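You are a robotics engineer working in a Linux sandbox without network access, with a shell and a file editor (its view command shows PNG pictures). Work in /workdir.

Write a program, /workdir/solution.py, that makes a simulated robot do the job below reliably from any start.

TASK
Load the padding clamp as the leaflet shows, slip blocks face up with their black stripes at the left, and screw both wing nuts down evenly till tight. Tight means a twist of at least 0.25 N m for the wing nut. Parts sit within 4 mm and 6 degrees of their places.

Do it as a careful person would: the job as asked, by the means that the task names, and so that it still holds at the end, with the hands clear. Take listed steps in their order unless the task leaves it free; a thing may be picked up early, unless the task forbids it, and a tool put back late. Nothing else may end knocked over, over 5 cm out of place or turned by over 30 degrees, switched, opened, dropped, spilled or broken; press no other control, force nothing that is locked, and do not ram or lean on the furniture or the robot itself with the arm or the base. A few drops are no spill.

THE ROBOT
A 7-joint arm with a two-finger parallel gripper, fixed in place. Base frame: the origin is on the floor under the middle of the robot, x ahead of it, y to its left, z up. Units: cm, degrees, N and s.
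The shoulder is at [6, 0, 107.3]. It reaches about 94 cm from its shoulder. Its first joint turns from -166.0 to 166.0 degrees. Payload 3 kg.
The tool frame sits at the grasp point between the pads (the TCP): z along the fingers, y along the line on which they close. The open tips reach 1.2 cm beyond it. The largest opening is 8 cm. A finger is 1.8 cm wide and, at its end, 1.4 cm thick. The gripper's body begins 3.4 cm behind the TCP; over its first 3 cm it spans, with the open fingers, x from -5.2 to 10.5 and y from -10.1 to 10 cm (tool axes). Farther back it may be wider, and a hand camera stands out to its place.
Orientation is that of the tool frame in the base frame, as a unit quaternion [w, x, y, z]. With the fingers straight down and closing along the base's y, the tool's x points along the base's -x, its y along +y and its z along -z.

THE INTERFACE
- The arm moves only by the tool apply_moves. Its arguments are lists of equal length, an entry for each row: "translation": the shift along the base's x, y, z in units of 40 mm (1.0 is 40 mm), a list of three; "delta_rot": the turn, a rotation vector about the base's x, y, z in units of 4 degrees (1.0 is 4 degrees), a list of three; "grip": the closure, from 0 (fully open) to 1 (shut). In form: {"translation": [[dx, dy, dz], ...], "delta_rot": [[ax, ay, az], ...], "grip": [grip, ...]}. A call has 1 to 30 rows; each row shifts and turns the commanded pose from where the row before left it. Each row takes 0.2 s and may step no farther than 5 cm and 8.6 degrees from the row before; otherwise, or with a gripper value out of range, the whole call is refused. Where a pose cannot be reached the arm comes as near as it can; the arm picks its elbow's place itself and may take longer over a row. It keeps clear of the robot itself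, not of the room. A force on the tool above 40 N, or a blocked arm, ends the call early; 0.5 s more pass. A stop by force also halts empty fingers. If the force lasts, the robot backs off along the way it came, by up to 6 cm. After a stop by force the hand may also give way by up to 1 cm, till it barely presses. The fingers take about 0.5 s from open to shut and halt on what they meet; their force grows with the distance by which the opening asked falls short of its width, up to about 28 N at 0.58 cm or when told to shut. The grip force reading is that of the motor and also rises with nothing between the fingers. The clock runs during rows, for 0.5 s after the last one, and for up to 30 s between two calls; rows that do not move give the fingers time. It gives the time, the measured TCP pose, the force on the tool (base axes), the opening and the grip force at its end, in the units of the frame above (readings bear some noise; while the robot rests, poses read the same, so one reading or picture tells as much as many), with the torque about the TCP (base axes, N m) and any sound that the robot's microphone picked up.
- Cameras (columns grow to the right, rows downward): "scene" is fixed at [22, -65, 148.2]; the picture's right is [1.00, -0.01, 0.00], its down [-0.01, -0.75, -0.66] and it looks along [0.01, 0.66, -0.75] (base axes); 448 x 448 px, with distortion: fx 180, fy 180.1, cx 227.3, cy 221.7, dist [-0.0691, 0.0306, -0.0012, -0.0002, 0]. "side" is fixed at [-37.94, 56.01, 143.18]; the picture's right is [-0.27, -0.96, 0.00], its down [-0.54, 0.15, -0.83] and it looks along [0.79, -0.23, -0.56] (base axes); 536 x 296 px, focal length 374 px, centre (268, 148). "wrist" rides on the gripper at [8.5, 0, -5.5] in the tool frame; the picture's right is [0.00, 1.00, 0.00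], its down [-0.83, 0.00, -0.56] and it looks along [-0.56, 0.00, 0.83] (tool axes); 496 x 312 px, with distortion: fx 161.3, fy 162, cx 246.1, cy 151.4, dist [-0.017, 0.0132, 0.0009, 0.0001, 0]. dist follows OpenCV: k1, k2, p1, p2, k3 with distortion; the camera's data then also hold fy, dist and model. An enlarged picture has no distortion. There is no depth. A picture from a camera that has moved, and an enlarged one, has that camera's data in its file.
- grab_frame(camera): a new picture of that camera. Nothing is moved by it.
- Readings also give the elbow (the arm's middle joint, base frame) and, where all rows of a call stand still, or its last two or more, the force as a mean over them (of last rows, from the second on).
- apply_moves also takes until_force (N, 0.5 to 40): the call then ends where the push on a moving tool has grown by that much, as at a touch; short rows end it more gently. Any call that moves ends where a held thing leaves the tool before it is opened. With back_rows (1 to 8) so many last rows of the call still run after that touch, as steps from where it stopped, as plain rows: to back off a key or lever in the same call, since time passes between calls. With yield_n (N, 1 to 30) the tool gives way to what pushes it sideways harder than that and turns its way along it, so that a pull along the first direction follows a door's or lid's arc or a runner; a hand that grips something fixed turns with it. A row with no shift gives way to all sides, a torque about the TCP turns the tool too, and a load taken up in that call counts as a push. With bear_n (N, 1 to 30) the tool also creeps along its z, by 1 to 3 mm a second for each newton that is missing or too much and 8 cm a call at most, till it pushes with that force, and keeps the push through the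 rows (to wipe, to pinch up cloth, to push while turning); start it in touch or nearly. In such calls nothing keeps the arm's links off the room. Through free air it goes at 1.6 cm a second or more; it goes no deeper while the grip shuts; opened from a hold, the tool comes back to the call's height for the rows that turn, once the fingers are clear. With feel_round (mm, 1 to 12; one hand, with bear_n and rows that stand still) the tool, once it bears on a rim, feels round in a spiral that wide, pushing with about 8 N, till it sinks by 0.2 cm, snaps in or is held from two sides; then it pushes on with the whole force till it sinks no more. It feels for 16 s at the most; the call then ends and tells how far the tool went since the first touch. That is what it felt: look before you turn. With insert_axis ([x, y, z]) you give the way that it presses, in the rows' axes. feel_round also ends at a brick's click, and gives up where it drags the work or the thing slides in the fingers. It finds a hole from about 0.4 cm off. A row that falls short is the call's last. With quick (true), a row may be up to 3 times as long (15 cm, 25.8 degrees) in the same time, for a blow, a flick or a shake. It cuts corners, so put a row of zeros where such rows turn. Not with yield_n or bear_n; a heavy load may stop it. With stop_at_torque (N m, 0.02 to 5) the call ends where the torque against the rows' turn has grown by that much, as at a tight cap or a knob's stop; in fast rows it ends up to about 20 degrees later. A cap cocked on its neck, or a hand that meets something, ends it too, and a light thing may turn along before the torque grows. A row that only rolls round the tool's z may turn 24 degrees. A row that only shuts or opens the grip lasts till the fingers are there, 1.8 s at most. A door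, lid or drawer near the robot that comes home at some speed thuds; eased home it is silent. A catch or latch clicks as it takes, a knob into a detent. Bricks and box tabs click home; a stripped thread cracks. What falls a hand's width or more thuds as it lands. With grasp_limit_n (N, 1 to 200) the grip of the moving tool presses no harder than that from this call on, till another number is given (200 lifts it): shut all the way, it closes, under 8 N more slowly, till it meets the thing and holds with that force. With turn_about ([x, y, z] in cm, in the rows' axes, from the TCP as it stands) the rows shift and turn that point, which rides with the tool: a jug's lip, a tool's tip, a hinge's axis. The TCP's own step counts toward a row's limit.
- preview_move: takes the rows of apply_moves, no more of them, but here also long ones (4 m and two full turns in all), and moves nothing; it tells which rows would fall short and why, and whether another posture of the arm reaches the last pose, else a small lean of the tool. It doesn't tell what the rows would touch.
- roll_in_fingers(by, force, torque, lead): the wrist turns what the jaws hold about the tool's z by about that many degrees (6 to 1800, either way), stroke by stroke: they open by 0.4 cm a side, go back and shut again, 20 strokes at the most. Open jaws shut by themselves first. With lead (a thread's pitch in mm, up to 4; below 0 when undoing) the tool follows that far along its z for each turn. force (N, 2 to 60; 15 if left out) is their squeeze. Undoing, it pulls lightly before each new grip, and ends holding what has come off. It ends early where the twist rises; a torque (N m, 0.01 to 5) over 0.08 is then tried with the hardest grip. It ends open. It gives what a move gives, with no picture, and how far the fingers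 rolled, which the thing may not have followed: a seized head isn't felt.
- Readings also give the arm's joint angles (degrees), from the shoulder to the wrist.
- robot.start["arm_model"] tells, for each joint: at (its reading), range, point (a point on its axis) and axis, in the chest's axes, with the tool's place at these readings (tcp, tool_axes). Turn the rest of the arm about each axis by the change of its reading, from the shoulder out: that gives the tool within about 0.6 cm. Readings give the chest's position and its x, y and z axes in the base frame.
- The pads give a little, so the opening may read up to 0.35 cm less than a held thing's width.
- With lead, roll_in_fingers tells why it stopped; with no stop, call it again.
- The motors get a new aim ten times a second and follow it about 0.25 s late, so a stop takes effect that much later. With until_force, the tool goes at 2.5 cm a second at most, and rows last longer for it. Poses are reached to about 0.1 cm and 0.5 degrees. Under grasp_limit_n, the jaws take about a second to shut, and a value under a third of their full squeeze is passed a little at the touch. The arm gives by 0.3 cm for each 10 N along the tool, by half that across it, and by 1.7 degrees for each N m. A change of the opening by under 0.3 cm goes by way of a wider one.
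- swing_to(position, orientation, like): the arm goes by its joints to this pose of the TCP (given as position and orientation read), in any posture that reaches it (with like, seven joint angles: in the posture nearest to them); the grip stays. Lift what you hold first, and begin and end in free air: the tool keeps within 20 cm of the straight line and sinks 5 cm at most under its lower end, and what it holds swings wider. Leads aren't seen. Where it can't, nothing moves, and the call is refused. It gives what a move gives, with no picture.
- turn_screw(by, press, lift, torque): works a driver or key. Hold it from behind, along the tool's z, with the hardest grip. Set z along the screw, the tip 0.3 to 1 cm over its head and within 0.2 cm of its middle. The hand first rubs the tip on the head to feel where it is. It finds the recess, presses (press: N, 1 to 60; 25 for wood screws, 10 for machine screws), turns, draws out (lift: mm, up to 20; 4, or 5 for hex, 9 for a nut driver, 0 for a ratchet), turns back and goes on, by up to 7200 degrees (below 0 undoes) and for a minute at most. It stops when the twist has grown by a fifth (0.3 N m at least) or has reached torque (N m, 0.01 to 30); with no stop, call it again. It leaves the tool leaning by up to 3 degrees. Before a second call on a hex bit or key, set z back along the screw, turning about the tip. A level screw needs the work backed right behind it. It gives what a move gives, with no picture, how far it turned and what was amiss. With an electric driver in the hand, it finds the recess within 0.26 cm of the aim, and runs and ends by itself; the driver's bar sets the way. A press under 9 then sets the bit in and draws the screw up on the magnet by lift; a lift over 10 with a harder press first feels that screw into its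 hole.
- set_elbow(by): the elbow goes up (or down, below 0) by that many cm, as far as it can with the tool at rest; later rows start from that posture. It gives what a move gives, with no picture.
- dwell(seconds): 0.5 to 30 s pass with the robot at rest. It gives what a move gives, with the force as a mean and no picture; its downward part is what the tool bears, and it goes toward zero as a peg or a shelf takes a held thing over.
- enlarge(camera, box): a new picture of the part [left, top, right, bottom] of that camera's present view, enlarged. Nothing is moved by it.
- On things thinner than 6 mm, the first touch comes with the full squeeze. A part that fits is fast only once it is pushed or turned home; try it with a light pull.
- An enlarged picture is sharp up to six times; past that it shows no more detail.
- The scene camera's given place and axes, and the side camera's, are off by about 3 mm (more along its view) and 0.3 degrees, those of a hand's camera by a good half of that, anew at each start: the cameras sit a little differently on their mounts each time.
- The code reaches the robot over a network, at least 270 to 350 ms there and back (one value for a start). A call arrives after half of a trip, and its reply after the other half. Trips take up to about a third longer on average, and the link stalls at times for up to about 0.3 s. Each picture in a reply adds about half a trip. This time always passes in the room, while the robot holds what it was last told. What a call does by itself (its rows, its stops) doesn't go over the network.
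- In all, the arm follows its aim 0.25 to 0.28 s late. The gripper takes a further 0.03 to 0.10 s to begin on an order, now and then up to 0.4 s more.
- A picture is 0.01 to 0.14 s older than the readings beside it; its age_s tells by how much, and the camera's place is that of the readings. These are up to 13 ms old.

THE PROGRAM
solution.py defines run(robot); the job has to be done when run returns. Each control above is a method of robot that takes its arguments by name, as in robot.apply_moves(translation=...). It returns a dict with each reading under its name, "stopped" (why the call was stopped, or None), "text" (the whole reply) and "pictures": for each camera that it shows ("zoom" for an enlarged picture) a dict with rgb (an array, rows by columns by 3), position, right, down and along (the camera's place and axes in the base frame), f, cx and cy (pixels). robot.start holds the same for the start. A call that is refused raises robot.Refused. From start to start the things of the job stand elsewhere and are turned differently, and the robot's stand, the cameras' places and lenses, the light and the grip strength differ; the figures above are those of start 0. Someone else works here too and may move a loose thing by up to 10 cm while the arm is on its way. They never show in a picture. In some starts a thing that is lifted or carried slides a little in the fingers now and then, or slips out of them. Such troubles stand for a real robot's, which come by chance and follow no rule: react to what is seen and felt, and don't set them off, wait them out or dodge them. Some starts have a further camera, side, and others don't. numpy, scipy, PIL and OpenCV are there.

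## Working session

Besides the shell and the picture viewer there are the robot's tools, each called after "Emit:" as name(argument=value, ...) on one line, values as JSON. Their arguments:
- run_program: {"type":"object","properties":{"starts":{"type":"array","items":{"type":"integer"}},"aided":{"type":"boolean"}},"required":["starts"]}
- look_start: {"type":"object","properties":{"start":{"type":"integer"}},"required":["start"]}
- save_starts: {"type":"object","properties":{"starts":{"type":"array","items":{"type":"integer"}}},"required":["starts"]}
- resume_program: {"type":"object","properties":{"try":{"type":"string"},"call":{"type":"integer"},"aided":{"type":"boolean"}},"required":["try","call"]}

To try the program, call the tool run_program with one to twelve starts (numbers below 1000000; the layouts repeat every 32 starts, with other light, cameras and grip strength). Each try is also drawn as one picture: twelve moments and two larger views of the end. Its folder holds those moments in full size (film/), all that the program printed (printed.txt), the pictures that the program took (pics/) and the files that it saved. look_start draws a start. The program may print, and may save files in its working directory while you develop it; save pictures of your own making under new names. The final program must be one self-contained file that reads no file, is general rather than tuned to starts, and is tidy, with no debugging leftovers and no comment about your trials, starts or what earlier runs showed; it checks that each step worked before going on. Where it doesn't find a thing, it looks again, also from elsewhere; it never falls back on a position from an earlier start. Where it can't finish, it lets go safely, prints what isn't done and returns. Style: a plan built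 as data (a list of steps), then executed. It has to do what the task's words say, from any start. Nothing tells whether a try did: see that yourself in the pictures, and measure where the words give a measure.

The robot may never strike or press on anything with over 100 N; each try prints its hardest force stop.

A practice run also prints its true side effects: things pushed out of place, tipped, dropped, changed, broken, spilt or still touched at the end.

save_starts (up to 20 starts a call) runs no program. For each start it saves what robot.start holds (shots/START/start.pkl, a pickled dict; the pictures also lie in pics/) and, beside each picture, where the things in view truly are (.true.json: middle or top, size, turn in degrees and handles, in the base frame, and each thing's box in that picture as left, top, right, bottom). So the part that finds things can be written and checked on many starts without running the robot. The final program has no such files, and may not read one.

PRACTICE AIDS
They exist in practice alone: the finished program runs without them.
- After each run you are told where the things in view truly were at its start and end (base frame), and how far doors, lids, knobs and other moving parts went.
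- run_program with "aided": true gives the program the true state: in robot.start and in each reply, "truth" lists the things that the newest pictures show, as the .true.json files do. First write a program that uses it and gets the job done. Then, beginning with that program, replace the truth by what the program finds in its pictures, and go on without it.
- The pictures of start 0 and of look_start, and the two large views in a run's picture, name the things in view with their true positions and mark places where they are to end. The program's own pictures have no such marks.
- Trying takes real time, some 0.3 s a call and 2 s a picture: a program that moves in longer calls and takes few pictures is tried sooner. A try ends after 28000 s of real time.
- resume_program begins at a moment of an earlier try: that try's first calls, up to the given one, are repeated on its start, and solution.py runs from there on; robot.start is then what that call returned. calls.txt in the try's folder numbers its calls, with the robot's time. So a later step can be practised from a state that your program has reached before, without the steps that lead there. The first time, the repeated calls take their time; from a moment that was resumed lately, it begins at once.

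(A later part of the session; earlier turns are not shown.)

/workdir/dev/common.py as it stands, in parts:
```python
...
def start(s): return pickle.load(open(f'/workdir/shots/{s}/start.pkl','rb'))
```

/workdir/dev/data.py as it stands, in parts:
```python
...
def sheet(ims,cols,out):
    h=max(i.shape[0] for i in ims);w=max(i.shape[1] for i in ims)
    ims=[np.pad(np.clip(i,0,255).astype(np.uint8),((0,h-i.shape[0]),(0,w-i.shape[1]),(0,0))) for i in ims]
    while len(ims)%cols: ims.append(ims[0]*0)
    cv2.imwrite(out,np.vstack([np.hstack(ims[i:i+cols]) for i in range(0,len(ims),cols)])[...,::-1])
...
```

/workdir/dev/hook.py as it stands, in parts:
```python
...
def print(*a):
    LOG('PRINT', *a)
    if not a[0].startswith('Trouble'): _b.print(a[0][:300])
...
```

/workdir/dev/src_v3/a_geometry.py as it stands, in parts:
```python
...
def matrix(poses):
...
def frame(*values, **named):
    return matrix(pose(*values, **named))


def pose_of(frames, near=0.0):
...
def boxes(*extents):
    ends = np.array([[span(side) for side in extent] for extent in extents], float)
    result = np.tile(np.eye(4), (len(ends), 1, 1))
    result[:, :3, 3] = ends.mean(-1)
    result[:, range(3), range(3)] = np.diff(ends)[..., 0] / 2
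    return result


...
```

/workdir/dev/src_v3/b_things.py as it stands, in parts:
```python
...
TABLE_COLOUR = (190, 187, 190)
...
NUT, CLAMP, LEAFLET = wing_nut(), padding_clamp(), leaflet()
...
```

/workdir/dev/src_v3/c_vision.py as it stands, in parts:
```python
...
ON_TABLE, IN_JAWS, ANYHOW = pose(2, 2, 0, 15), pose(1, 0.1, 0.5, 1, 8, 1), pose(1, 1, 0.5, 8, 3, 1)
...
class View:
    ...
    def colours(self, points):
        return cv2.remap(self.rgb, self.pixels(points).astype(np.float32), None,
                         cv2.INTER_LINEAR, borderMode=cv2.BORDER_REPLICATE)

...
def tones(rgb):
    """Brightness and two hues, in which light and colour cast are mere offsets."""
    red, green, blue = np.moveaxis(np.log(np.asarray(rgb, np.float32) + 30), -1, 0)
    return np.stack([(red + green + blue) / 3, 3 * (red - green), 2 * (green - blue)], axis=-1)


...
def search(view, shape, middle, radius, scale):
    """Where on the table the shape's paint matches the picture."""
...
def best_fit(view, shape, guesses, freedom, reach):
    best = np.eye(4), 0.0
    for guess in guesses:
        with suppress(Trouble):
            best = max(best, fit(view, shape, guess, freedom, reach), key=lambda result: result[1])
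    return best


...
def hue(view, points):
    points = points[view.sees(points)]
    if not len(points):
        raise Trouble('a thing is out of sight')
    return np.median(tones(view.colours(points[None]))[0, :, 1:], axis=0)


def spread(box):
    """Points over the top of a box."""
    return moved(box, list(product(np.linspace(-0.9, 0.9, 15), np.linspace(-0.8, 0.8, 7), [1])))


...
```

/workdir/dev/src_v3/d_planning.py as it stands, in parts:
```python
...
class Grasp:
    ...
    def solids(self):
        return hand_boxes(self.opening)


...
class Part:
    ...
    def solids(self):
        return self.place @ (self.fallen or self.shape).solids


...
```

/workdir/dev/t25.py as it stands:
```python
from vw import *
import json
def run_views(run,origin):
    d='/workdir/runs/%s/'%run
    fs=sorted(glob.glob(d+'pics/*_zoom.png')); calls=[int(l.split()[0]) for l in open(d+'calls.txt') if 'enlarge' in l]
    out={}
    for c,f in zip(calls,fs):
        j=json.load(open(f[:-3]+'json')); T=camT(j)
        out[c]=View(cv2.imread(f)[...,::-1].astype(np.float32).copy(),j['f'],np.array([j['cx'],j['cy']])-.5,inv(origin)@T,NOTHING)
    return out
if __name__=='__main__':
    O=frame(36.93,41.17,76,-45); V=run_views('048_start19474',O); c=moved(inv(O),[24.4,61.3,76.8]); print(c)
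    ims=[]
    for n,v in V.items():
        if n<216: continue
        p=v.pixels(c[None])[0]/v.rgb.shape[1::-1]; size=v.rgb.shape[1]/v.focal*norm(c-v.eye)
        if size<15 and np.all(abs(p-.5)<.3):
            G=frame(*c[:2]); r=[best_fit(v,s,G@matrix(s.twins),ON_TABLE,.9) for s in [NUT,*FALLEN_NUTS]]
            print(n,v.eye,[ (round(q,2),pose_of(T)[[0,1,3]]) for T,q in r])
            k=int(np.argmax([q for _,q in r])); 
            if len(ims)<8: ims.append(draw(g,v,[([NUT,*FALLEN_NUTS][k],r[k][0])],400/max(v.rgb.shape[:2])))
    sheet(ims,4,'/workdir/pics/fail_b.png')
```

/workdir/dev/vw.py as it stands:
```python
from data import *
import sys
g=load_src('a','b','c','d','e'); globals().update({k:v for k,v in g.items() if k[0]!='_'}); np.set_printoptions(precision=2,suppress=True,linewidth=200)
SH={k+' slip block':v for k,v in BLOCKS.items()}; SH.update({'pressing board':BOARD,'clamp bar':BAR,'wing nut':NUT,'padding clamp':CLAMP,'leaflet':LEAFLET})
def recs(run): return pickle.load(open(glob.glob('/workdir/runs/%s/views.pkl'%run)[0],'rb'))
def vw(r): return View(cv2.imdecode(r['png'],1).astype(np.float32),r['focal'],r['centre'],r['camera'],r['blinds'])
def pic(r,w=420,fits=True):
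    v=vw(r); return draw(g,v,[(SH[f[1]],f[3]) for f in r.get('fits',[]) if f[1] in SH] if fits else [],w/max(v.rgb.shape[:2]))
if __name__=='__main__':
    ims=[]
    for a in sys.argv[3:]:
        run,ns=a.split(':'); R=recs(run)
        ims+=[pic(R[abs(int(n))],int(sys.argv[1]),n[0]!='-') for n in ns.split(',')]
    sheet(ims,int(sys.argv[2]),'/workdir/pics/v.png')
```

View /workdir/pics/f70273.png

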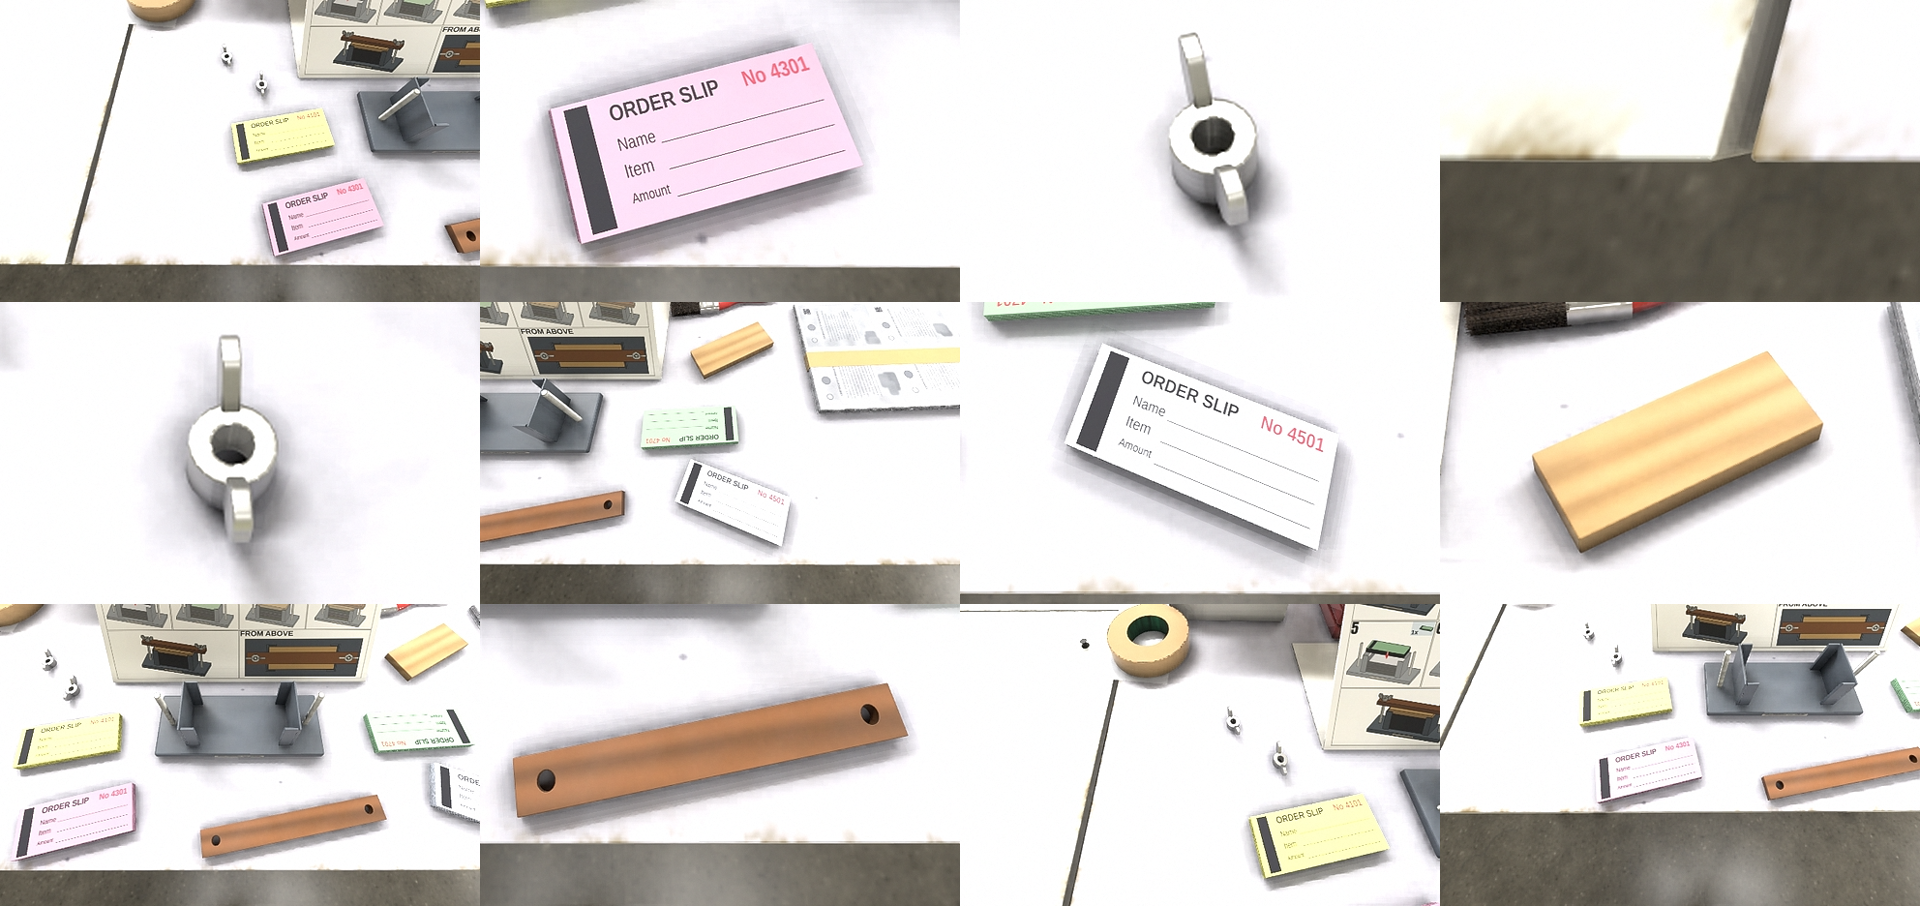

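```bash
cd /workdir/dev && cat > t37.py <<'EOF'
from t25 import *
O=frame(47.5,44.7,76,-45); V=run_views('057_start70273',O)
v=V[4]; v.blinds=CLAMP.solids
pts=spread(boxes((25,(-15,5),0))[0]); th=hue(v,pts); print('table hue',th,np.median(v.colours(pts[None])[0],axis=0))
for n,st in ((17,(-31,2,0)),(24,(31,2,0)),(29,(0,2,0)),(33,(-38,14,0)),(35,(-16,-4,0)),(38,(16,-4,0))):
    v=V[n]
    for name in list(SH)[:6]:
        shape=SH[name]
        for k,spot in enumerate(search(v,shape,st,33,2.5)):
            placed,ag=best_fit(v,shape,spot@matrix(shape.twins),ON_TABLE,.9)
            if ag<.5: continue
            exp=th+(tones(shape.paint[1][1])-tones(TABLE_COLOUR))[1:]
            P=spread(placed@shape.solids[0]); h=hue(v,P)
            print(n,name[:8],k,pose_of(placed)[[0,1,3]],round(ag,2),'hue',h,'exp',exp,'d %.2f'%norm(h-exp),np.median(v.colours(P[None])[0],axis=0))
EOF
python t37.py
```

```text
table hue [0.01 0.  ] [240.66 237.97 227.66]
17 yellow s 0 [-24.46  -2.13   9.74] 0.82 hue [0.   0.49] exp [-0.03  0.84] d 0.35 [254.79 254.49 190.87]
17 pink sli 0 [-20.3  -12.1   12.15] 0.96 hue [ 0.38 -0.16] exp [ 0.52 -0.14] d 0.14 [254.53 219.86 241.4 ]
17 green sl 0 [-24.46  -2.13   9.74] 0.82 hue [0.   0.49] exp [-0.55  0.39] d 0.56 [254.79 254.49 190.87]
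17 pressing 0 [-44.39  21.24  23.95] 0.53 hue [0.44 0.47] exp [0.48 0.63] d 0.16 [150.73 126.95  94.12]
17 pressing 1 [-24.49  -2.03   9.55] 0.87 hue [0.  0.5] exp [0.48 0.63] d 0.50 [254.44 254.25 190.28]
24 yellow s 2 [  26.79   -0.76 -176.87] 0.69 hue [-0.17  0.14] exp [-0.03  0.84] d 0.71 [237.95 254.23 234.72]
24 yellow s 3 [ 32.88 -10.38 -19.77] 0.89 hue [ 0. -0.] exp [-0.03  0.84] d 0.84 [254.54 254.46 254.61]
24 pink sli 0 [  26.79   -0.76 -176.87] 0.69 hue [-0.17  0.14] exp [ 0.52 -0.14] d 0.74 [237.95 254.23 234.72]
24 pink sli 1 [ 32.88 -10.38 -19.77] 0.89 hue [ 0. -0.] exp [ 0.52 -0.14] d 0.53 [254.54 254.46 254.61]
24 white sl 0 [ 32.88 -10.38 -19.77] 0.89 hue [ 0. -0.] exp [-0.08 -0.01] d 0.08 [254.54 254.46 254.61]
24 white sl 3 [  26.79   -0.76 -176.86] 0.69 hue [-0.17  0.14] exp [-0.08 -0.01] d 0.17 [237.95 254.25 234.68]
24 white sl 5 [ 32.88 -10.38 -19.77] 0.89 hue [ 0. -0.] exp [-0.08 -0.01] d 0.08 [254.54 254.46 254.61]
24 green sl 0 [  26.79   -0.76 -176.85] 0.69 hue [-0.17  0.14] exp [-0.55  0.39] d 0.45 [237.78 254.26 234.57]
24 green sl 1 [ 32.88 -10.38 -19.77] 0.89 hue [ 0. -0.] exp [-0.55  0.39] d 0.67 [254.54 254.46 254.61]
24 pressing 0 [33.6  13.33 27.88] 0.96 hue [0.45 0.58] exp [0.48 0.63] d 0.06 [253.29 213.84 152.16]
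24 pressing 1 [  8.59  11.9  -13.76] 0.52 hue [0.59 0.55] exp [0.48 0.63] d 0.14 [92.45 64.39 44.  ]
24 pressing 2 [12.71 10.82 -3.99] 0.53 hue [0.56 0.52] exp [0.48 0.63] d 0.14 [92.83 67.61 64.19]
24 pressing 4 [53.5   9.72  2.13] 0.62 hue [0.1  0.55] exp [0.48 0.63] d 0.38 [254.59 243.66 176.81]
24 clamp ba 2 [ 9.96 11.53 -0.1 ] 0.72 hue [0.79 0.52] exp [0.78 0.54] d 0.02 [91.73 61.94 40.97]
29 yellow s 0 [ -35.91   -4.06 -170.3 ] 0.56 hue [0.   0.08] exp [-0.03  0.84] d 0.76 [254.59 255.   254.91]
29 pink sli 0 [-20.32 -11.99  12.05] 0.85 hue [ 0.16 -0.1 ] exp [ 0.52 -0.14] d 0.36 [254.53 240.03 254.18]
29 white sl 3 [ 33.04 -10.57 -20.45] 0.69 hue [ 0.   -0.01] exp [-0.08 -0.01] d 0.08 [254.03 254.   254.11]
29 white sl 5 [-20.32 -11.99  12.05] 0.85 hue [ 0.16 -0.1 ] exp [-0.08 -0.01] d 0.26 [254.53 240.03 254.18]
29 green sl 0 [ -35.91   -4.06 -170.3 ] 0.56 hue [0.   0.08] exp [-0.55  0.39] d 0.63 [254.59 255.   254.91]
29 green sl 3 [ 33.04 -10.58 -20.54] 0.7 hue [ 0.   -0.01] exp [-0.55  0.39] d 0.68 [254.   254.   254.12]
29 pressing 1 [ 8.34 11.2  -1.62] 0.6 hue [0.6  0.56] exp [0.48 0.63] d 0.14 [95.59 67.56 56.56]
29 pressing 3 [15.16 12.85  0.13] 0.52 hue [0.46 0.53] exp [0.48 0.63] d 0.10 [101.    75.34  73.  ]
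29 clamp ba 0 [  7.08 -12.63   9.29] 0.94 hue [0.85 0.51] exp [0.78 0.54] d 0.08 [193.   138.09  99.7 ]
33 yellow s 0 [-24.48  -2.27   9.67] 0.83 hue [0.   0.44] exp [-0.03  0.84] d 0.40 [254.67 254.49 197.22]
33 green sl 0 [-24.48  -2.27   9.67] 0.83 hue [0.   0.44] exp [-0.55  0.39] d 0.55 [254.67 254.49 197.22]
33 pressing 0 [-45.03  22.22  13.14] 0.51 hue [0.3  0.49] exp [0.48 0.63] d 0.23 [177.88 145.12 124.9 ]
33 pressing 1 [-24.31  -2.26   9.73] 0.78 hue [0.   0.44] exp [0.48 0.63] d 0.51 [254.53 254.6  196.98]
33 pressing 4 [-22.77  -1.99   9.72] 0.59 hue [0.   0.43] exp [0.48 0.63] d 0.52 [254.65 254.56 198.62]
35 yellow s 0 [-24.31  -3.13   9.78] 0.57 hue [0.  0.3] exp [-0.03  0.84] d 0.54 [254.49 254.41 213.81]
35 yellow s 4 [-20.21 -12.64   6.68] 0.54 hue [ 0.04 -0.02] exp [-0.03  0.84] d 0.86 [254.4  251.16 254.14]
35 yellow s 6 [-20.33 -12.03  12.22] 0.77 hue [ 0.03 -0.02] exp [-0.03  0.84] d 0.86 [254.85 252.56 254.52]
35 pink sli 1 [-24.47  -2.13   9.81] 0.62 hue [0.   0.28] exp [ 0.52 -0.14] d 0.66 [254.66 254.61 215.5 ]
35 white sl 1 [-20.33 -12.03  12.22] 0.77 hue [ 0.03 -0.02] exp [-0.08 -0.01] d 0.11 [254.85 252.56 254.52]
35 white sl 2 [-24.47  -2.13   9.81] 0.62 hue [0.   0.28] exp [-0.08 -0.01] d 0.30 [254.66 254.61 215.5 ]
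35 white sl 5 [-24.31  -3.13   9.78] 0.57 hue [0.  0.3] exp [-0.08 -0.01] d 0.31 [254.49 254.41 213.81]
35 green sl 0 [-24.47  -2.13   9.79] 0.62 hue [0.   0.28] exp [-0.55  0.39] d 0.56 [254.66 254.61 215.48]
35 green sl 1 [-20.33 -12.03  12.22] 0.77 hue [ 0.03 -0.02] exp [-0.55  0.39] d 0.70 [254.85 252.56 254.52]
35 pressing 2 [ 9.19 11.78  0.84] 0.59 hue [0.6  0.56] exp [0.48 0.63] d 0.14 [115.41  79.24  62.37]
35 pressing 6 [-18.5   13.84  94.92] 0.71 hue [0.07 0.16] exp [0.48 0.63] d 0.62 [238.42 232.69 212.66]
38 yellow s 5 [ 32.95 -10.4  -19.84] 0.64 hue [ 0. -0.] exp [-0.03  0.84] d 0.84 [254.5  254.23 254.41]
38 pink sli 0 [  26.89   -0.74 -176.77] 0.68 hue [-0.16  0.13] exp [ 0.52 -0.14] d 0.72 [238.97 253.91 234.5 ]
38 pink sli 2 [ 32.95 -10.4  -19.84] 0.64 hue [ 0. -0.] exp [ 0.52 -0.14] d 0.53 [254.5  254.23 254.41]
38 pink sli 3 [  26.89   -0.74 -176.77] 0.68 hue [-0.16  0.13] exp [ 0.52 -0.14] d 0.72 [238.97 253.91 234.5 ]
38 white sl 0 [ 32.95 -10.4  -19.84] 0.64 hue [ 0. -0.] exp [-0.08 -0.01] d 0.08 [254.5  254.23 254.41]
38 white sl 1 [  26.89   -0.74 -176.77] 0.68 hue [-0.16  0.13] exp [-0.08 -0.01] d 0.15 [238.97 253.91 234.5 ]
38 white sl 3 [  26.89   -0.74 -176.77] 0.68 hue [-0.16  0.13] exp [-0.08 -0.01] d 0.15 [238.97 253.91 234.5 ]
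38 white sl 4 [  26.89   -0.74 -176.77] 0.68 hue [-0.16  0.13] exp [-0.08 -0.01] d 0.15 [238.97 253.91 234.5 ]
38 white sl 7 [ 32.95 -10.4  -19.84] 0.64 hue [ 0. -0.] exp [-0.08 -0.01] d 0.08 [254.5  254.23 254.41]
38 green sl 2 [ -18.64  -11.53 -169.42] 0.54 hue [ 0.22 -0.14] exp [-0.55  0.39] d 0.94 [254.25 235.22 254.09]
38 green sl 3 [ 32.95 -10.4  -19.83] 0.64 hue [ 0. -0.] exp [-0.55  0.39] d 0.67 [254.5  254.23 254.41]
38 green sl 7 [  26.89   -0.74 -176.77] 0.68 hue [-0.16  0.13] exp [-0.55  0.39] d 0.47 [238.97 253.91 234.5 ]
38 pressing 0 [ 8.61 11.85  0.39] 0.56 hue [0.67 0.57] exp [0.48 0.63] d 0.20 [97.57 70.86 47.21]
38 pressing 1 [33.66 13.34 27.89] 0.98 hue [0.28 0.54] exp [0.48 0.63] d 0.22 [254.58 229.46 168.5 ]
38 pressing 3 [12.79 11.8  -1.52] 0.64 hue [0.59 0.55] exp [0.48 0.63] d 0.14 [94.3 69.5 52.7]
38 clamp ba 0 [  7.03 -12.57   9.43] 0.94 hue [0.81 0.46] exp [0.78 0.54] d 0.08 [192.86 138.42 102.99]
```

```bash
cd /workdir/dev && cat > expo.py <<'EOF'
from data import *
import sys
np.set_printoptions(precision=2,suppress=True,linewidth=200)
seen={}
for f in glob.glob('/workdir/runs/*/pics/000_wrist.png'): seen.setdefault(int(re.search(r'start(\d+)',f)[1]),f)
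for f in glob.glob('/workdir/shots/*/pics/*wrist.png'): seen[int(f.split('/')[3])]=f
rows=[]
for s,f in seen.items():
    im=cv2.imread(f)[...,::-1].astype(float); p=im.reshape(-1,3); b=p.mean(1)
    top=p[(b>=np.percentile(b,85))].mean(0)
    g=cv2.GaussianBlur(im,(0,0),1.5); noise=np.median(abs(im-g))
    rows.append((top.mean(),s,top,(p.max(1)>=252).mean(),noise,f))
rows.sort(key=lambda r:-r[0])
print(len(rows))
n=int(sys.argv[1]) if len(sys.argv)>1 else 12
for r in rows[:n]+rows[-6:]: print(r[1],r[2],'%.2f %.2f'%r[3:5])
c=sorted(rows,key=lambda r:r[2][0]/r[2][2]); print('cast',[(r[1],round(r[2][0]/r[2][2],2)) for r in c[:4]+c[-4:]])
c=sorted(rows,key=lambda r:r[4]); print('noise',[(r[1],round(r[4],2)) for r in c[:3]+c[-5:]])
sheet([cv2.resize(cv2.imread(r[-1])[...,::-1],None,fx=.6,fy=.6,interpolation=cv2.INTER_AREA) for r in rows[:10]+rows[-5:]],5,'/workdir/pics/expo.png')
EOF
python expo.py; ls ../shots | wc -l
```

```text
117
70273 [254.72 254.7  254.49] 0.24 1.92
26 [254.71 253.92 252.55] 0.20 1.64
27674 [253.93 252.85 244.58] 0.15 1.12
0 [250.95 250.06 240.32] 0.12 1.40
79 [248.73 246.18 237.08] 0.10 1.36
71298 [248.36 245.21 238.08] 0.08 1.37
30749 [233.92 246.1  245.05] 0.10 1.86
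9 [238.85 239.19 245.02] 0.05 1.14
85 [234.86 239.73 239.83] 0.04 1.04
107 [242.68 238.97 231.08] 0.03 1.09
75 [238.05 238.08 230.8 ] 0.03 1.67
106 [236.38 239.01 231.49] 0.02 1.38
6 [186.43 177.83 160.27] 0.00 1.11
5 [179.36 173.87 166.22] 0.00 1.29
78 [171.02 176.86 170.16] 0.00 1.05
13324 [182.89 173.42 161.11] 0.00 0.99
13 [170.21 172.55 171.05] 0.00 1.07
77 [164.95 157.69 147.33] 0.00 1.10
cast [(62073, np.float64(0.93)), (122, np.float64(0.94)), (12, np.float64(0.94)), (28, np.float64(0.94)), (68223, np.float64(1.2)), (21524, np.float64(1.2)), (61048, np.float64(1.21)), (18449, np.float64(1.22))]
noise [(90, np.float64(0.86)), (65148, np.float64(0.86)), (63098, np.float64(0.87)), (28, np.float64(1.69)), (10249, np.float64(1.79)), (70, np.float64(1.85)), (30749, np.float64(1.86)), (70273, np.float64(1.92))]
32
```

View /workdir/pics/expo.png

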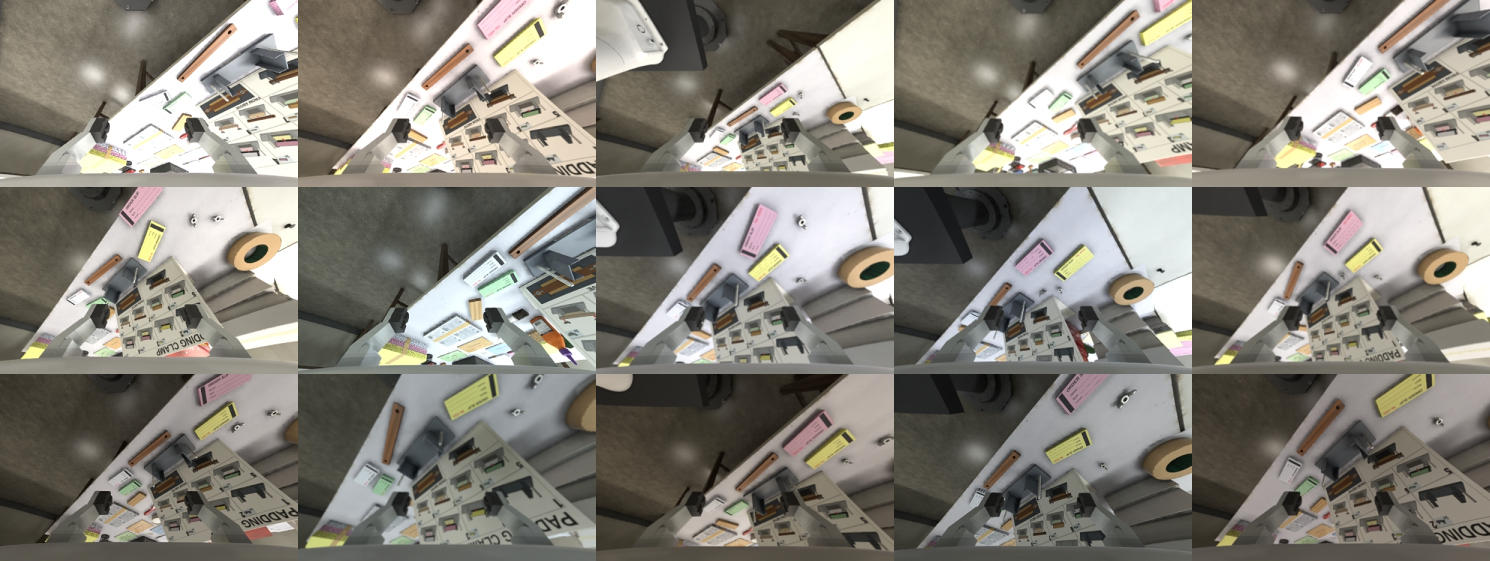

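Emit:
save_starts(starts=[200000,200001,200002,200003,200004,200005,200006,200007,200008,200009,200010,200011,200012,200013,200014,200015,200016,200017,200018,200019])

```text
shots/200000: start.pkl, pics/000_scene.true.json, pics/000_wrist.true.json, pics/000_side.true.json
shots/200001: start.pkl, pics/000_scene.true.json, pics/000_wrist.true.json, pics/000_side.true.json
shots/200002: start.pkl, pics/000_scene.true.json, pics/000_wrist.true.json, pics/000_side.true.json
shots/200003: start.pkl, pics/000_scene.true.json, pics/000_wrist.true.json, pics/000_side.true.json
shots/200004: start.pkl, pics/000_scene.true.json, pics/000_wrist.true.json, pics/000_side.true.json
shots/200005: start.pkl, pics/000_scene.true.json, pics/000_wrist.true.json, pics/000_side.true.json
shots/200006: start.pkl, pics/000_scene.true.json, pics/000_wrist.true.json, pics/000_side.true.json
shots/200007: start.pkl, pics/000_scene.true.json, pics/000_wrist.true.json, pics/000_side.true.json
shots/200008: start.pkl, pics/000_scene.true.json, pics/000_wrist.true.json, pics/000_side.true.json
shots/200009: start.pkl, pics/000_scene.true.json, pics/000_wrist.true.json, pics/000_side.true.json
shots/200010: start.pkl, pics/000_scene.true.json, pics/000_wrist.true.json, pics/000_side.true.json
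shots/200011: start.pkl, pics/000_scene.true.json, pics/000_wrist.true.json, pics/000_side.true.json
shots/200012: start.pkl, pics/000_scene.true.json, pics/000_wrist.true.json, pics/000_side.true.json
shots/200013: start.pkl, pics/000_scene.true.json, pics/000_wrist.true.json, pics/000_side.true.json
shots/200014: start.pkl, pics/000_scene.true.json, pics/000_wrist.true.json, pics/000_side.true.json
shots/200015: start.pkl, pics/000_scene.true.json, pics/000_wrist.true.json, pics/000_side.true.json
shots/200016: start.pkl, pics/000_scene.true.json, pics/000_wrist.true.json, pics/000_side.true.json
shots/200017: start.pkl, pics/000_scene.true.json, pics/000_wrist.true.json, pics/000_side.true.json
shots/200018: start.pkl, pics/000_scene.true.json, pics/000_wrist.true.json, pics/000_side.true.json
shots/200019: start.pkl, pics/000_scene.true.json, pics/000_wrist.true.json, pics/000_side.true.json
```

Emit:
save_starts(starts=[200,201,202,203,204,205,206,207,208,209,210,211,212,213,214,215,216,217,218,219])

```text
shots/200: start.pkl, pics/000_scene.true.json, pics/000_wrist.true.json, pics/000_side.true.json
shots/201: start.pkl, pics/000_scene.true.json, pics/000_wrist.true.json, pics/000_side.true.json
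shots/202: start.pkl, pics/000_scene.true.json, pics/000_wrist.true.json, pics/000_side.true.json
shots/203: start.pkl, pics/000_scene.true.json, pics/000_wrist.true.json, pics/000_side.true.json
shots/204: start.pkl, pics/000_scene.true.json, pics/000_wrist.true.json, pics/000_side.true.json
shots/205: start.pkl, pics/000_scene.true.json, pics/000_wrist.true.json, pics/000_side.true.json
shots/206: start.pkl, pics/000_scene.true.json, pics/000_wrist.true.json, pics/000_side.true.json
shots/207: start.pkl, pics/000_scene.true.json, pics/000_wrist.true.json, pics/000_side.true.json
shots/208: start.pkl, pics/000_scene.true.json, pics/000_wrist.true.json, pics/000_side.true.json
shots/209: start.pkl, pics/000_scene.true.json, pics/000_wrist.true.json, pics/000_side.true.json
shots/210: start.pkl, pics/000_scene.true.json, pics/000_wrist.true.json, pics/000_side.true.json
shots/211: start.pkl, pics/000_scene.true.json, pics/000_wrist.true.json, pics/000_side.true.json
shots/212: start.pkl, pics/000_scene.true.json, pics/000_wrist.true.json, pics/000_side.true.json
shots/213: start.pkl, pics/000_scene.true.json, pics/000_wrist.true.json, pics/000_side.true.json
shots/214: start.pkl, pics/000_scene.true.json, pics/000_wrist.true.json, pics/000_side.true.json
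shots/215: start.pkl, pics/000_scene.true.json, pics/000_wrist.true.json, pics/000_side.true.json
shots/216: start.pkl, pics/000_scene.true.json, pics/000_wrist.true.json, pics/000_side.true.json
shots/217: start.pkl, pics/000_scene.true.json, pics/000_wrist.true.json, pics/000_side.true.json
shots/218: start.pkl, pics/000_scene.true.json, pics/000_wrist.true.json, pics/000_side.true.json
shots/219: start.pkl, pics/000_scene.true.json, pics/000_wrist.true.json, pics/000_side.true.json
```

Emit:
save_starts(starts=[220,221,222,223,224,225,226,227,228,229,230,231,232,233,234,235,236,237,238,239])

```text
shots/220: start.pkl, pics/000_scene.true.json, pics/000_wrist.true.json, pics/000_side.true.json
shots/221: start.pkl, pics/000_scene.true.json, pics/000_wrist.true.json, pics/000_side.true.json
shots/222: start.pkl, pics/000_scene.true.json, pics/000_wrist.true.json, pics/000_side.true.json
shots/223: start.pkl, pics/000_scene.true.json, pics/000_wrist.true.json, pics/000_side.true.json
shots/224: start.pkl, pics/000_scene.true.json, pics/000_wrist.true.json, pics/000_side.true.json
shots/225: start.pkl, pics/000_scene.true.json, pics/000_wrist.true.json, pics/000_side.true.json
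shots/226: start.pkl, pics/000_scene.true.json, pics/000_wrist.true.json, pics/000_side.true.json
shots/227: start.pkl, pics/000_scene.true.json, pics/000_wrist.true.json, pics/000_side.true.json
shots/228: start.pkl, pics/000_scene.true.json, pics/000_wrist.true.json, pics/000_side.true.json
shots/229: start.pkl, pics/000_scene.true.json, pics/000_wrist.true.json, pics/000_side.true.json
shots/230: start.pkl, pics/000_scene.true.json, pics/000_wrist.true.json, pics/000_side.true.json
shots/231: start.pkl, pics/000_scene.true.json, pics/000_wrist.true.json, pics/000_side.true.json
shots/232: start.pkl, pics/000_scene.true.json, pics/000_wrist.true.json, pics/000_side.true.json
shots/233: start.pkl, pics/000_scene.true.json, pics/000_wrist.true.json, pics/000_side.true.json
shots/234: start.pkl, pics/000_scene.true.json, pics/000_wrist.true.json, pics/000_side.true.json
shots/235: start.pkl, pics/000_scene.true.json, pics/000_wrist.true.json, pics/000_side.true.json
shots/236: start.pkl, pics/000_scene.true.json, pics/000_wrist.true.json, pics/000_side.true.json
shots/237: start.pkl, pics/000_scene.true.json, pics/000_wrist.true.json, pics/000_side.true.json
shots/238: start.pkl, pics/000_scene.true.json, pics/000_wrist.true.json, pics/000_side.true.json
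shots/239: start.pkl, pics/000_scene.true.json, pics/000_wrist.true.json, pics/000_side.true.json
```

Emit:
save_starts(starts=[240,241,242,243,244,245,246,247,248,249,250,251,252,253,254,255,256,257,258,259])

```text
shots/240: start.pkl, pics/000_scene.true.json, pics/000_wrist.true.json, pics/000_side.true.json
shots/241: start.pkl, pics/000_scene.true.json, pics/000_wrist.true.json, pics/000_side.true.json
shots/242: start.pkl, pics/000_scene.true.json, pics/000_wrist.true.json, pics/000_side.true.json
shots/243: start.pkl, pics/000_scene.true.json, pics/000_wrist.true.json, pics/000_side.true.json
shots/244: start.pkl, pics/000_scene.true.json, pics/000_wrist.true.json, pics/000_side.true.json
shots/245: start.pkl, pics/000_scene.true.json, pics/000_wrist.true.json, pics/000_side.true.json
shots/246: start.pkl, pics/000_scene.true.json, pics/000_wrist.true.json, pics/000_side.true.json
shots/247: start.pkl, pics/000_scene.true.json, pics/000_wrist.true.json, pics/000_side.true.json
shots/248: start.pkl, pics/000_scene.true.json, pics/000_wrist.true.json, pics/000_side.true.json
shots/249: start.pkl, pics/000_scene.true.json, pics/000_wrist.true.json, pics/000_side.true.json
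shots/250: start.pkl, pics/000_scene.true.json, pics/000_wrist.true.json, pics/000_side.true.json
shots/251: start.pkl, pics/000_scene.true.json, pics/000_wrist.true.json, pics/000_side.true.json
shots/252: start.pkl, pics/000_scene.true.json, pics/000_wrist.true.json, pics/000_side.true.json
shots/253: start.pkl, pics/000_scene.true.json, pics/000_wrist.true.json, pics/000_side.true.json
shots/254: start.pkl, pics/000_scene.true.json, pics/000_wrist.true.json, pics/000_side.true.json
shots/255: start.pkl, pics/000_scene.true.json, pics/000_wrist.true.json, pics/000_side.true.json
shots/256: start.pkl, pics/000_scene.true.json, pics/000_wrist.true.json, pics/000_side.true.json
shots/257: start.pkl, pics/000_scene.true.json, pics/000_wrist.true.json, pics/000_side.true.json
shots/258: start.pkl, pics/000_scene.true.json, pics/000_wrist.true.json, pics/000_side.true.json
shots/259: start.pkl, pics/000_scene.true.json, pics/000_wrist.true.json, pics/000_side.true.json
```

Emit:
save_starts(starts=[260,261,262,263,264,265,266,267,268,269,270,271,272,273,274,275,276,277,278,279])

```text
shots/260: start.pkl, pics/000_scene.true.json, pics/000_wrist.true.json, pics/000_side.true.json
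shots/261: start.pkl, pics/000_scene.true.json, pics/000_wrist.true.json, pics/000_side.true.json
shots/262: start.pkl, pics/000_scene.true.json, pics/000_wrist.true.json, pics/000_side.true.json
shots/263: start.pkl, pics/000_scene.true.json, pics/000_wrist.true.json, pics/000_side.true.json
shots/264: start.pkl, pics/000_scene.true.json, pics/000_wrist.true.json, pics/000_side.true.json
shots/265: start.pkl, pics/000_scene.true.json, pics/000_wrist.true.json, pics/000_side.true.json
shots/266: start.pkl, pics/000_scene.true.json, pics/000_wrist.true.json, pics/000_side.true.json
shots/267: start.pkl, pics/000_scene.true.json, pics/000_wrist.true.json, pics/000_side.true.json
shots/268: start.pkl, pics/000_scene.true.json, pics/000_wrist.true.json, pics/000_side.true.json
shots/269: start.pkl, pics/000_scene.true.json, pics/000_wrist.true.json, pics/000_side.true.json
shots/270: start.pkl, pics/000_scene.true.json, pics/000_wrist.true.json, pics/000_side.true.json
shots/271: start.pkl, pics/000_scene.true.json, pics/000_wrist.true.json, pics/000_side.true.json
shots/272: start.pkl, pics/000_scene.true.json, pics/000_wrist.true.json, pics/000_side.true.json
shots/273: start.pkl, pics/000_scene.true.json, pics/000_wrist.true.json, pics/000_side.true.json
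shots/274: start.pkl, pics/000_scene.true.json, pics/000_wrist.true.json, pics/000_side.true.json
shots/275: start.pkl, pics/000_scene.true.json, pics/000_wrist.true.json, pics/000_side.true.json
shots/276: start.pkl, pics/000_scene.true.json, pics/000_wrist.true.json, pics/000_side.true.json
shots/277: start.pkl, pics/000_scene.true.json, pics/000_wrist.true.json, pics/000_side.true.json
shots/278: start.pkl, pics/000_scene.true.json, pics/000_wrist.true.json, pics/000_side.true.json
shots/279: start.pkl, pics/000_scene.true.json, pics/000_wrist.true.json, pics/000_side.true.json
```

Emit:
save_starts(starts=[280,281,282,283,284,285,286,287,288,289,290,291,292,293,294,295,296,297,298,299])

```text
shots/280: start.pkl, pics/000_scene.true.json, pics/000_wrist.true.json, pics/000_side.true.json
shots/281: start.pkl, pics/000_scene.true.json, pics/000_wrist.true.json, pics/000_side.true.json
shots/282: start.pkl, pics/000_scene.true.json, pics/000_wrist.true.json, pics/000_side.true.json
shots/283: start.pkl, pics/000_scene.true.json, pics/000_wrist.true.json, pics/000_side.true.json
shots/284: start.pkl, pics/000_scene.true.json, pics/000_wrist.true.json, pics/000_side.true.json
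shots/285: start.pkl, pics/000_scene.true.json, pics/000_wrist.true.json, pics/000_side.true.json
shots/286: start.pkl, pics/000_scene.true.json, pics/000_wrist.true.json, pics/000_side.true.json
shots/287: start.pkl, pics/000_scene.true.json, pics/000_wrist.true.json, pics/000_side.true.json
shots/288: start.pkl, pics/000_scene.true.json, pics/000_wrist.true.json, pics/000_side.true.json
shots/289: start.pkl, pics/000_scene.true.json, pics/000_wrist.true.json, pics/000_side.true.json
shots/290: start.pkl, pics/000_scene.true.json, pics/000_wrist.true.json, pics/000_side.true.json
shots/291: start.pkl, pics/000_scene.true.json, pics/000_wrist.true.json, pics/000_side.true.json
shots/292: start.pkl, pics/000_scene.true.json, pics/000_wrist.true.json, pics/000_side.true.json
shots/293: start.pkl, pics/000_scene.true.json, pics/000_wrist.true.json, pics/000_side.true.json
shots/294: start.pkl, pics/000_scene.true.json, pics/000_wrist.true.json, pics/000_side.true.json
shots/295: start.pkl, pics/000_scene.true.json, pics/000_wrist.true.json, pics/000_side.true.json
shots/296: start.pkl, pics/000_scene.true.json, pics/000_wrist.true.json, pics/000_side.true.json
shots/297: start.pkl, pics/000_scene.true.json, pics/000_wrist.true.json, pics/000_side.true.json
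shots/298: start.pkl, pics/000_scene.true.json, pics/000_wrist.true.json, pics/000_side.true.json
shots/299: start.pkl, pics/000_scene.true.json, pics/000_wrist.true.json, pics/000_side.true.json
```

Emit:
save_starts(starts=[300,301,302,303,304,305,306,307,308,309,310,311,312,313,314,315,316,317,318,319])

```text
shots/300: start.pkl, pics/000_scene.true.json, pics/000_wrist.true.json, pics/000_side.true.json
shots/301: start.pkl, pics/000_scene.true.json, pics/000_wrist.true.json, pics/000_side.true.json
shots/302: start.pkl, pics/000_scene.true.json, pics/000_wrist.true.json, pics/000_side.true.json
shots/303: start.pkl, pics/000_scene.true.json, pics/000_wrist.true.json, pics/000_side.true.json
shots/304: start.pkl, pics/000_scene.true.json, pics/000_wrist.true.json, pics/000_side.true.json
shots/305: start.pkl, pics/000_scene.true.json, pics/000_wrist.true.json, pics/000_side.true.json
shots/306: start.pkl, pics/000_scene.true.json, pics/000_wrist.true.json, pics/000_side.true.json
shots/307: start.pkl, pics/000_scene.true.json, pics/000_wrist.true.json, pics/000_side.true.json
shots/308: start.pkl, pics/000_scene.true.json, pics/000_wrist.true.json, pics/000_side.true.json
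shots/309: start.pkl, pics/000_scene.true.json, pics/000_wrist.true.json, pics/000_side.true.json
shots/310: start.pkl, pics/000_scene.true.json, pics/000_wrist.true.json, pics/000_side.true.json
shots/311: start.pkl, pics/000_scene.true.json, pics/000_wrist.true.json, pics/000_side.true.json
shots/312: start.pkl, pics/000_scene.true.json, pics/000_wrist.true.json, pics/000_side.true.json
shots/313: start.pkl, pics/000_scene.true.json, pics/000_wrist.true.json, pics/000_side.true.json
shots/314: start.pkl, pics/000_scene.true.json, pics/000_wrist.true.json, pics/000_side.true.json
shots/315: start.pkl, pics/000_scene.true.json, pics/000_wrist.true.json, pics/000_side.true.json
shots/316: start.pkl, pics/000_scene.true.json, pics/000_wrist.true.json, pics/000_side.true.json
shots/317: start.pkl, pics/000_scene.true.json, pics/000_wrist.true.json, pics/000_side.true.json
shots/318: start.pkl, pics/000_scene.true.json, pics/000_wrist.true.json, pics/000_side.true.json
shots/319: start.pkl, pics/000_scene.true.json, pics/000_wrist.true.json, pics/000_side.true.json
```

Emit:
save_starts(starts=[320,321,322,323,324,325,326,327,328,329,330,331,332,333,334,335,336,337,338,339])

```text
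shots/320: start.pkl, pics/000_scene.true.json, pics/000_wrist.true.json, pics/000_side.true.json
shots/321: start.pkl, pics/000_scene.true.json, pics/000_wrist.true.json, pics/000_side.true.json
shots/322: start.pkl, pics/000_scene.true.json, pics/000_wrist.true.json, pics/000_side.true.json
shots/323: start.pkl, pics/000_scene.true.json, pics/000_wrist.true.json, pics/000_side.true.json
shots/324: start.pkl, pics/000_scene.true.json, pics/000_wrist.true.json, pics/000_side.true.json
shots/325: start.pkl, pics/000_scene.true.json, pics/000_wrist.true.json, pics/000_side.true.json
shots/326: start.pkl, pics/000_scene.true.json, pics/000_wrist.true.json, pics/000_side.true.json
shots/327: start.pkl, pics/000_scene.true.json, pics/000_wrist.true.json, pics/000_side.true.json
shots/328: start.pkl, pics/000_scene.true.json, pics/000_wrist.true.json, pics/000_side.true.json
shots/329: start.pkl, pics/000_scene.true.json, pics/000_wrist.true.json, pics/000_side.true.json
shots/330: start.pkl, pics/000_scene.true.json, pics/000_wrist.true.json, pics/000_side.true.json
shots/331: start.pkl, pics/000_scene.true.json, pics/000_wrist.true.json, pics/000_side.true.json
shots/332: start.pkl, pics/000_scene.true.json, pics/000_wrist.true.json, pics/000_side.true.json
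shots/333: start.pkl, pics/000_scene.true.json, pics/000_wrist.true.json, pics/000_side.true.json
shots/334: start.pkl, pics/000_scene.true.json, pics/000_wrist.true.json, pics/000_side.true.json
shots/335: start.pkl, pics/000_scene.true.json, pics/000_wrist.true.json, pics/000_side.true.json
shots/336: start.pkl, pics/000_scene.true.json, pics/000_wrist.true.json, pics/000_side.true.json
shots/337: start.pkl, pics/000_scene.true.json, pics/000_wrist.true.json, pics/000_side.true.json
shots/338: start.pkl, pics/000_scene.true.json, pics/000_wrist.true.json, pics/000_side.true.json
shots/339: start.pkl, pics/000_scene.true.json, pics/000_wrist.true.json, pics/000_side.true.json
```

Emit:
save_starts(starts=[340,341,342,343,344,345,346,347,348,349,350,351,352,353,354,355,356,357,358,359])

```text
shots/340: start.pkl, pics/000_scene.true.json, pics/000_wrist.true.json, pics/000_side.true.json
shots/341: start.pkl, pics/000_scene.true.json, pics/000_wrist.true.json, pics/000_side.true.json
shots/342: start.pkl, pics/000_scene.true.json, pics/000_wrist.true.json, pics/000_side.true.json
shots/343: start.pkl, pics/000_scene.true.json, pics/000_wrist.true.json, pics/000_side.true.json
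shots/344: start.pkl, pics/000_scene.true.json, pics/000_wrist.true.json, pics/000_side.true.json
shots/345: start.pkl, pics/000_scene.true.json, pics/000_wrist.true.json, pics/000_side.true.json
shots/346: start.pkl, pics/000_scene.true.json, pics/000_wrist.true.json, pics/000_side.true.json
shots/347: start.pkl, pics/000_scene.true.json, pics/000_wrist.true.json, pics/000_side.true.json
shots/348: start.pkl, pics/000_scene.true.json, pics/000_wrist.true.json, pics/000_side.true.json
shots/349: start.pkl, pics/000_scene.true.json, pics/000_wrist.true.json, pics/000_side.true.json
shots/350: start.pkl, pics/000_scene.true.json, pics/000_wrist.true.json, pics/000_side.true.json
shots/351: start.pkl, pics/000_scene.true.json, pics/000_wrist.true.json, pics/000_side.true.json
shots/352: start.pkl, pics/000_scene.true.json, pics/000_wrist.true.json, pics/000_side.true.json
shots/353: start.pkl, pics/000_scene.true.json, pics/000_wrist.true.json, pics/000_side.true.json
shots/354: start.pkl, pics/000_scene.true.json, pics/000_wrist.true.json, pics/000_side.true.json
shots/355: start.pkl, pics/000_scene.true.json, pics/000_wrist.true.json, pics/000_side.true.json
shots/356: start.pkl, pics/000_scene.true.json, pics/000_wrist.true.json, pics/000_side.true.json
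shots/357: start.pkl, pics/000_scene.true.json, pics/000_wrist.true.json, pics/000_side.true.json
shots/358: start.pkl, pics/000_scene.true.json, pics/000_wrist.true.json, pics/000_side.true.json
shots/359: start.pkl, pics/000_scene.true.json, pics/000_wrist.true.json, pics/000_side.true.json
```

Emit:
save_starts(starts=[360,361,362,363,364,365,366,367,368,369,370,371,372,373,374,375,376,377,378,379])

```text
shots/360: start.pkl, pics/000_scene.true.json, pics/000_wrist.true.json, pics/000_side.true.json
shots/361: start.pkl, pics/000_scene.true.json, pics/000_wrist.true.json, pics/000_side.true.json
shots/362: start.pkl, pics/000_scene.true.json, pics/000_wrist.true.json, pics/000_side.true.json
shots/363: start.pkl, pics/000_scene.true.json, pics/000_wrist.true.json, pics/000_side.true.json
shots/364: start.pkl, pics/000_scene.true.json, pics/000_wrist.true.json, pics/000_side.true.json
shots/365: start.pkl, pics/000_scene.true.json, pics/000_wrist.true.json, pics/000_side.true.json
shots/366: start.pkl, pics/000_scene.true.json, pics/000_wrist.true.json, pics/000_side.true.json
shots/367: start.pkl, pics/000_scene.true.json, pics/000_wrist.true.json, pics/000_side.true.json
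shots/368: start.pkl, pics/000_scene.true.json, pics/000_wrist.true.json, pics/000_side.true.json
shots/369: start.pkl, pics/000_scene.true.json, pics/000_wrist.true.json, pics/000_side.true.json
shots/370: start.pkl, pics/000_scene.true.json, pics/000_wrist.true.json, pics/000_side.true.json
shots/371: start.pkl, pics/000_scene.true.json, pics/000_wrist.true.json, pics/000_side.true.json
shots/372: start.pkl, pics/000_scene.true.json, pics/000_wrist.true.json, pics/000_side.true.json
shots/373: start.pkl, pics/000_scene.true.json, pics/000_wrist.true.json, pics/000_side.true.json
shots/374: start.pkl, pics/000_scene.true.json, pics/000_wrist.true.json, pics/000_side.true.json
shots/375: start.pkl, pics/000_scene.true.json, pics/000_wrist.true.json, pics/000_side.true.json
shots/376: start.pkl, pics/000_scene.true.json, pics/000_wrist.true.json, pics/000_side.true.json
shots/377: start.pkl, pics/000_scene.true.json, pics/000_wrist.true.json, pics/000_side.true.json
shots/378: start.pkl, pics/000_scene.true.json, pics/000_wrist.true.json, pics/000_side.true.json
shots/379: start.pkl, pics/000_scene.true.json, pics/000_wrist.true.json, pics/000_side.true.json
```

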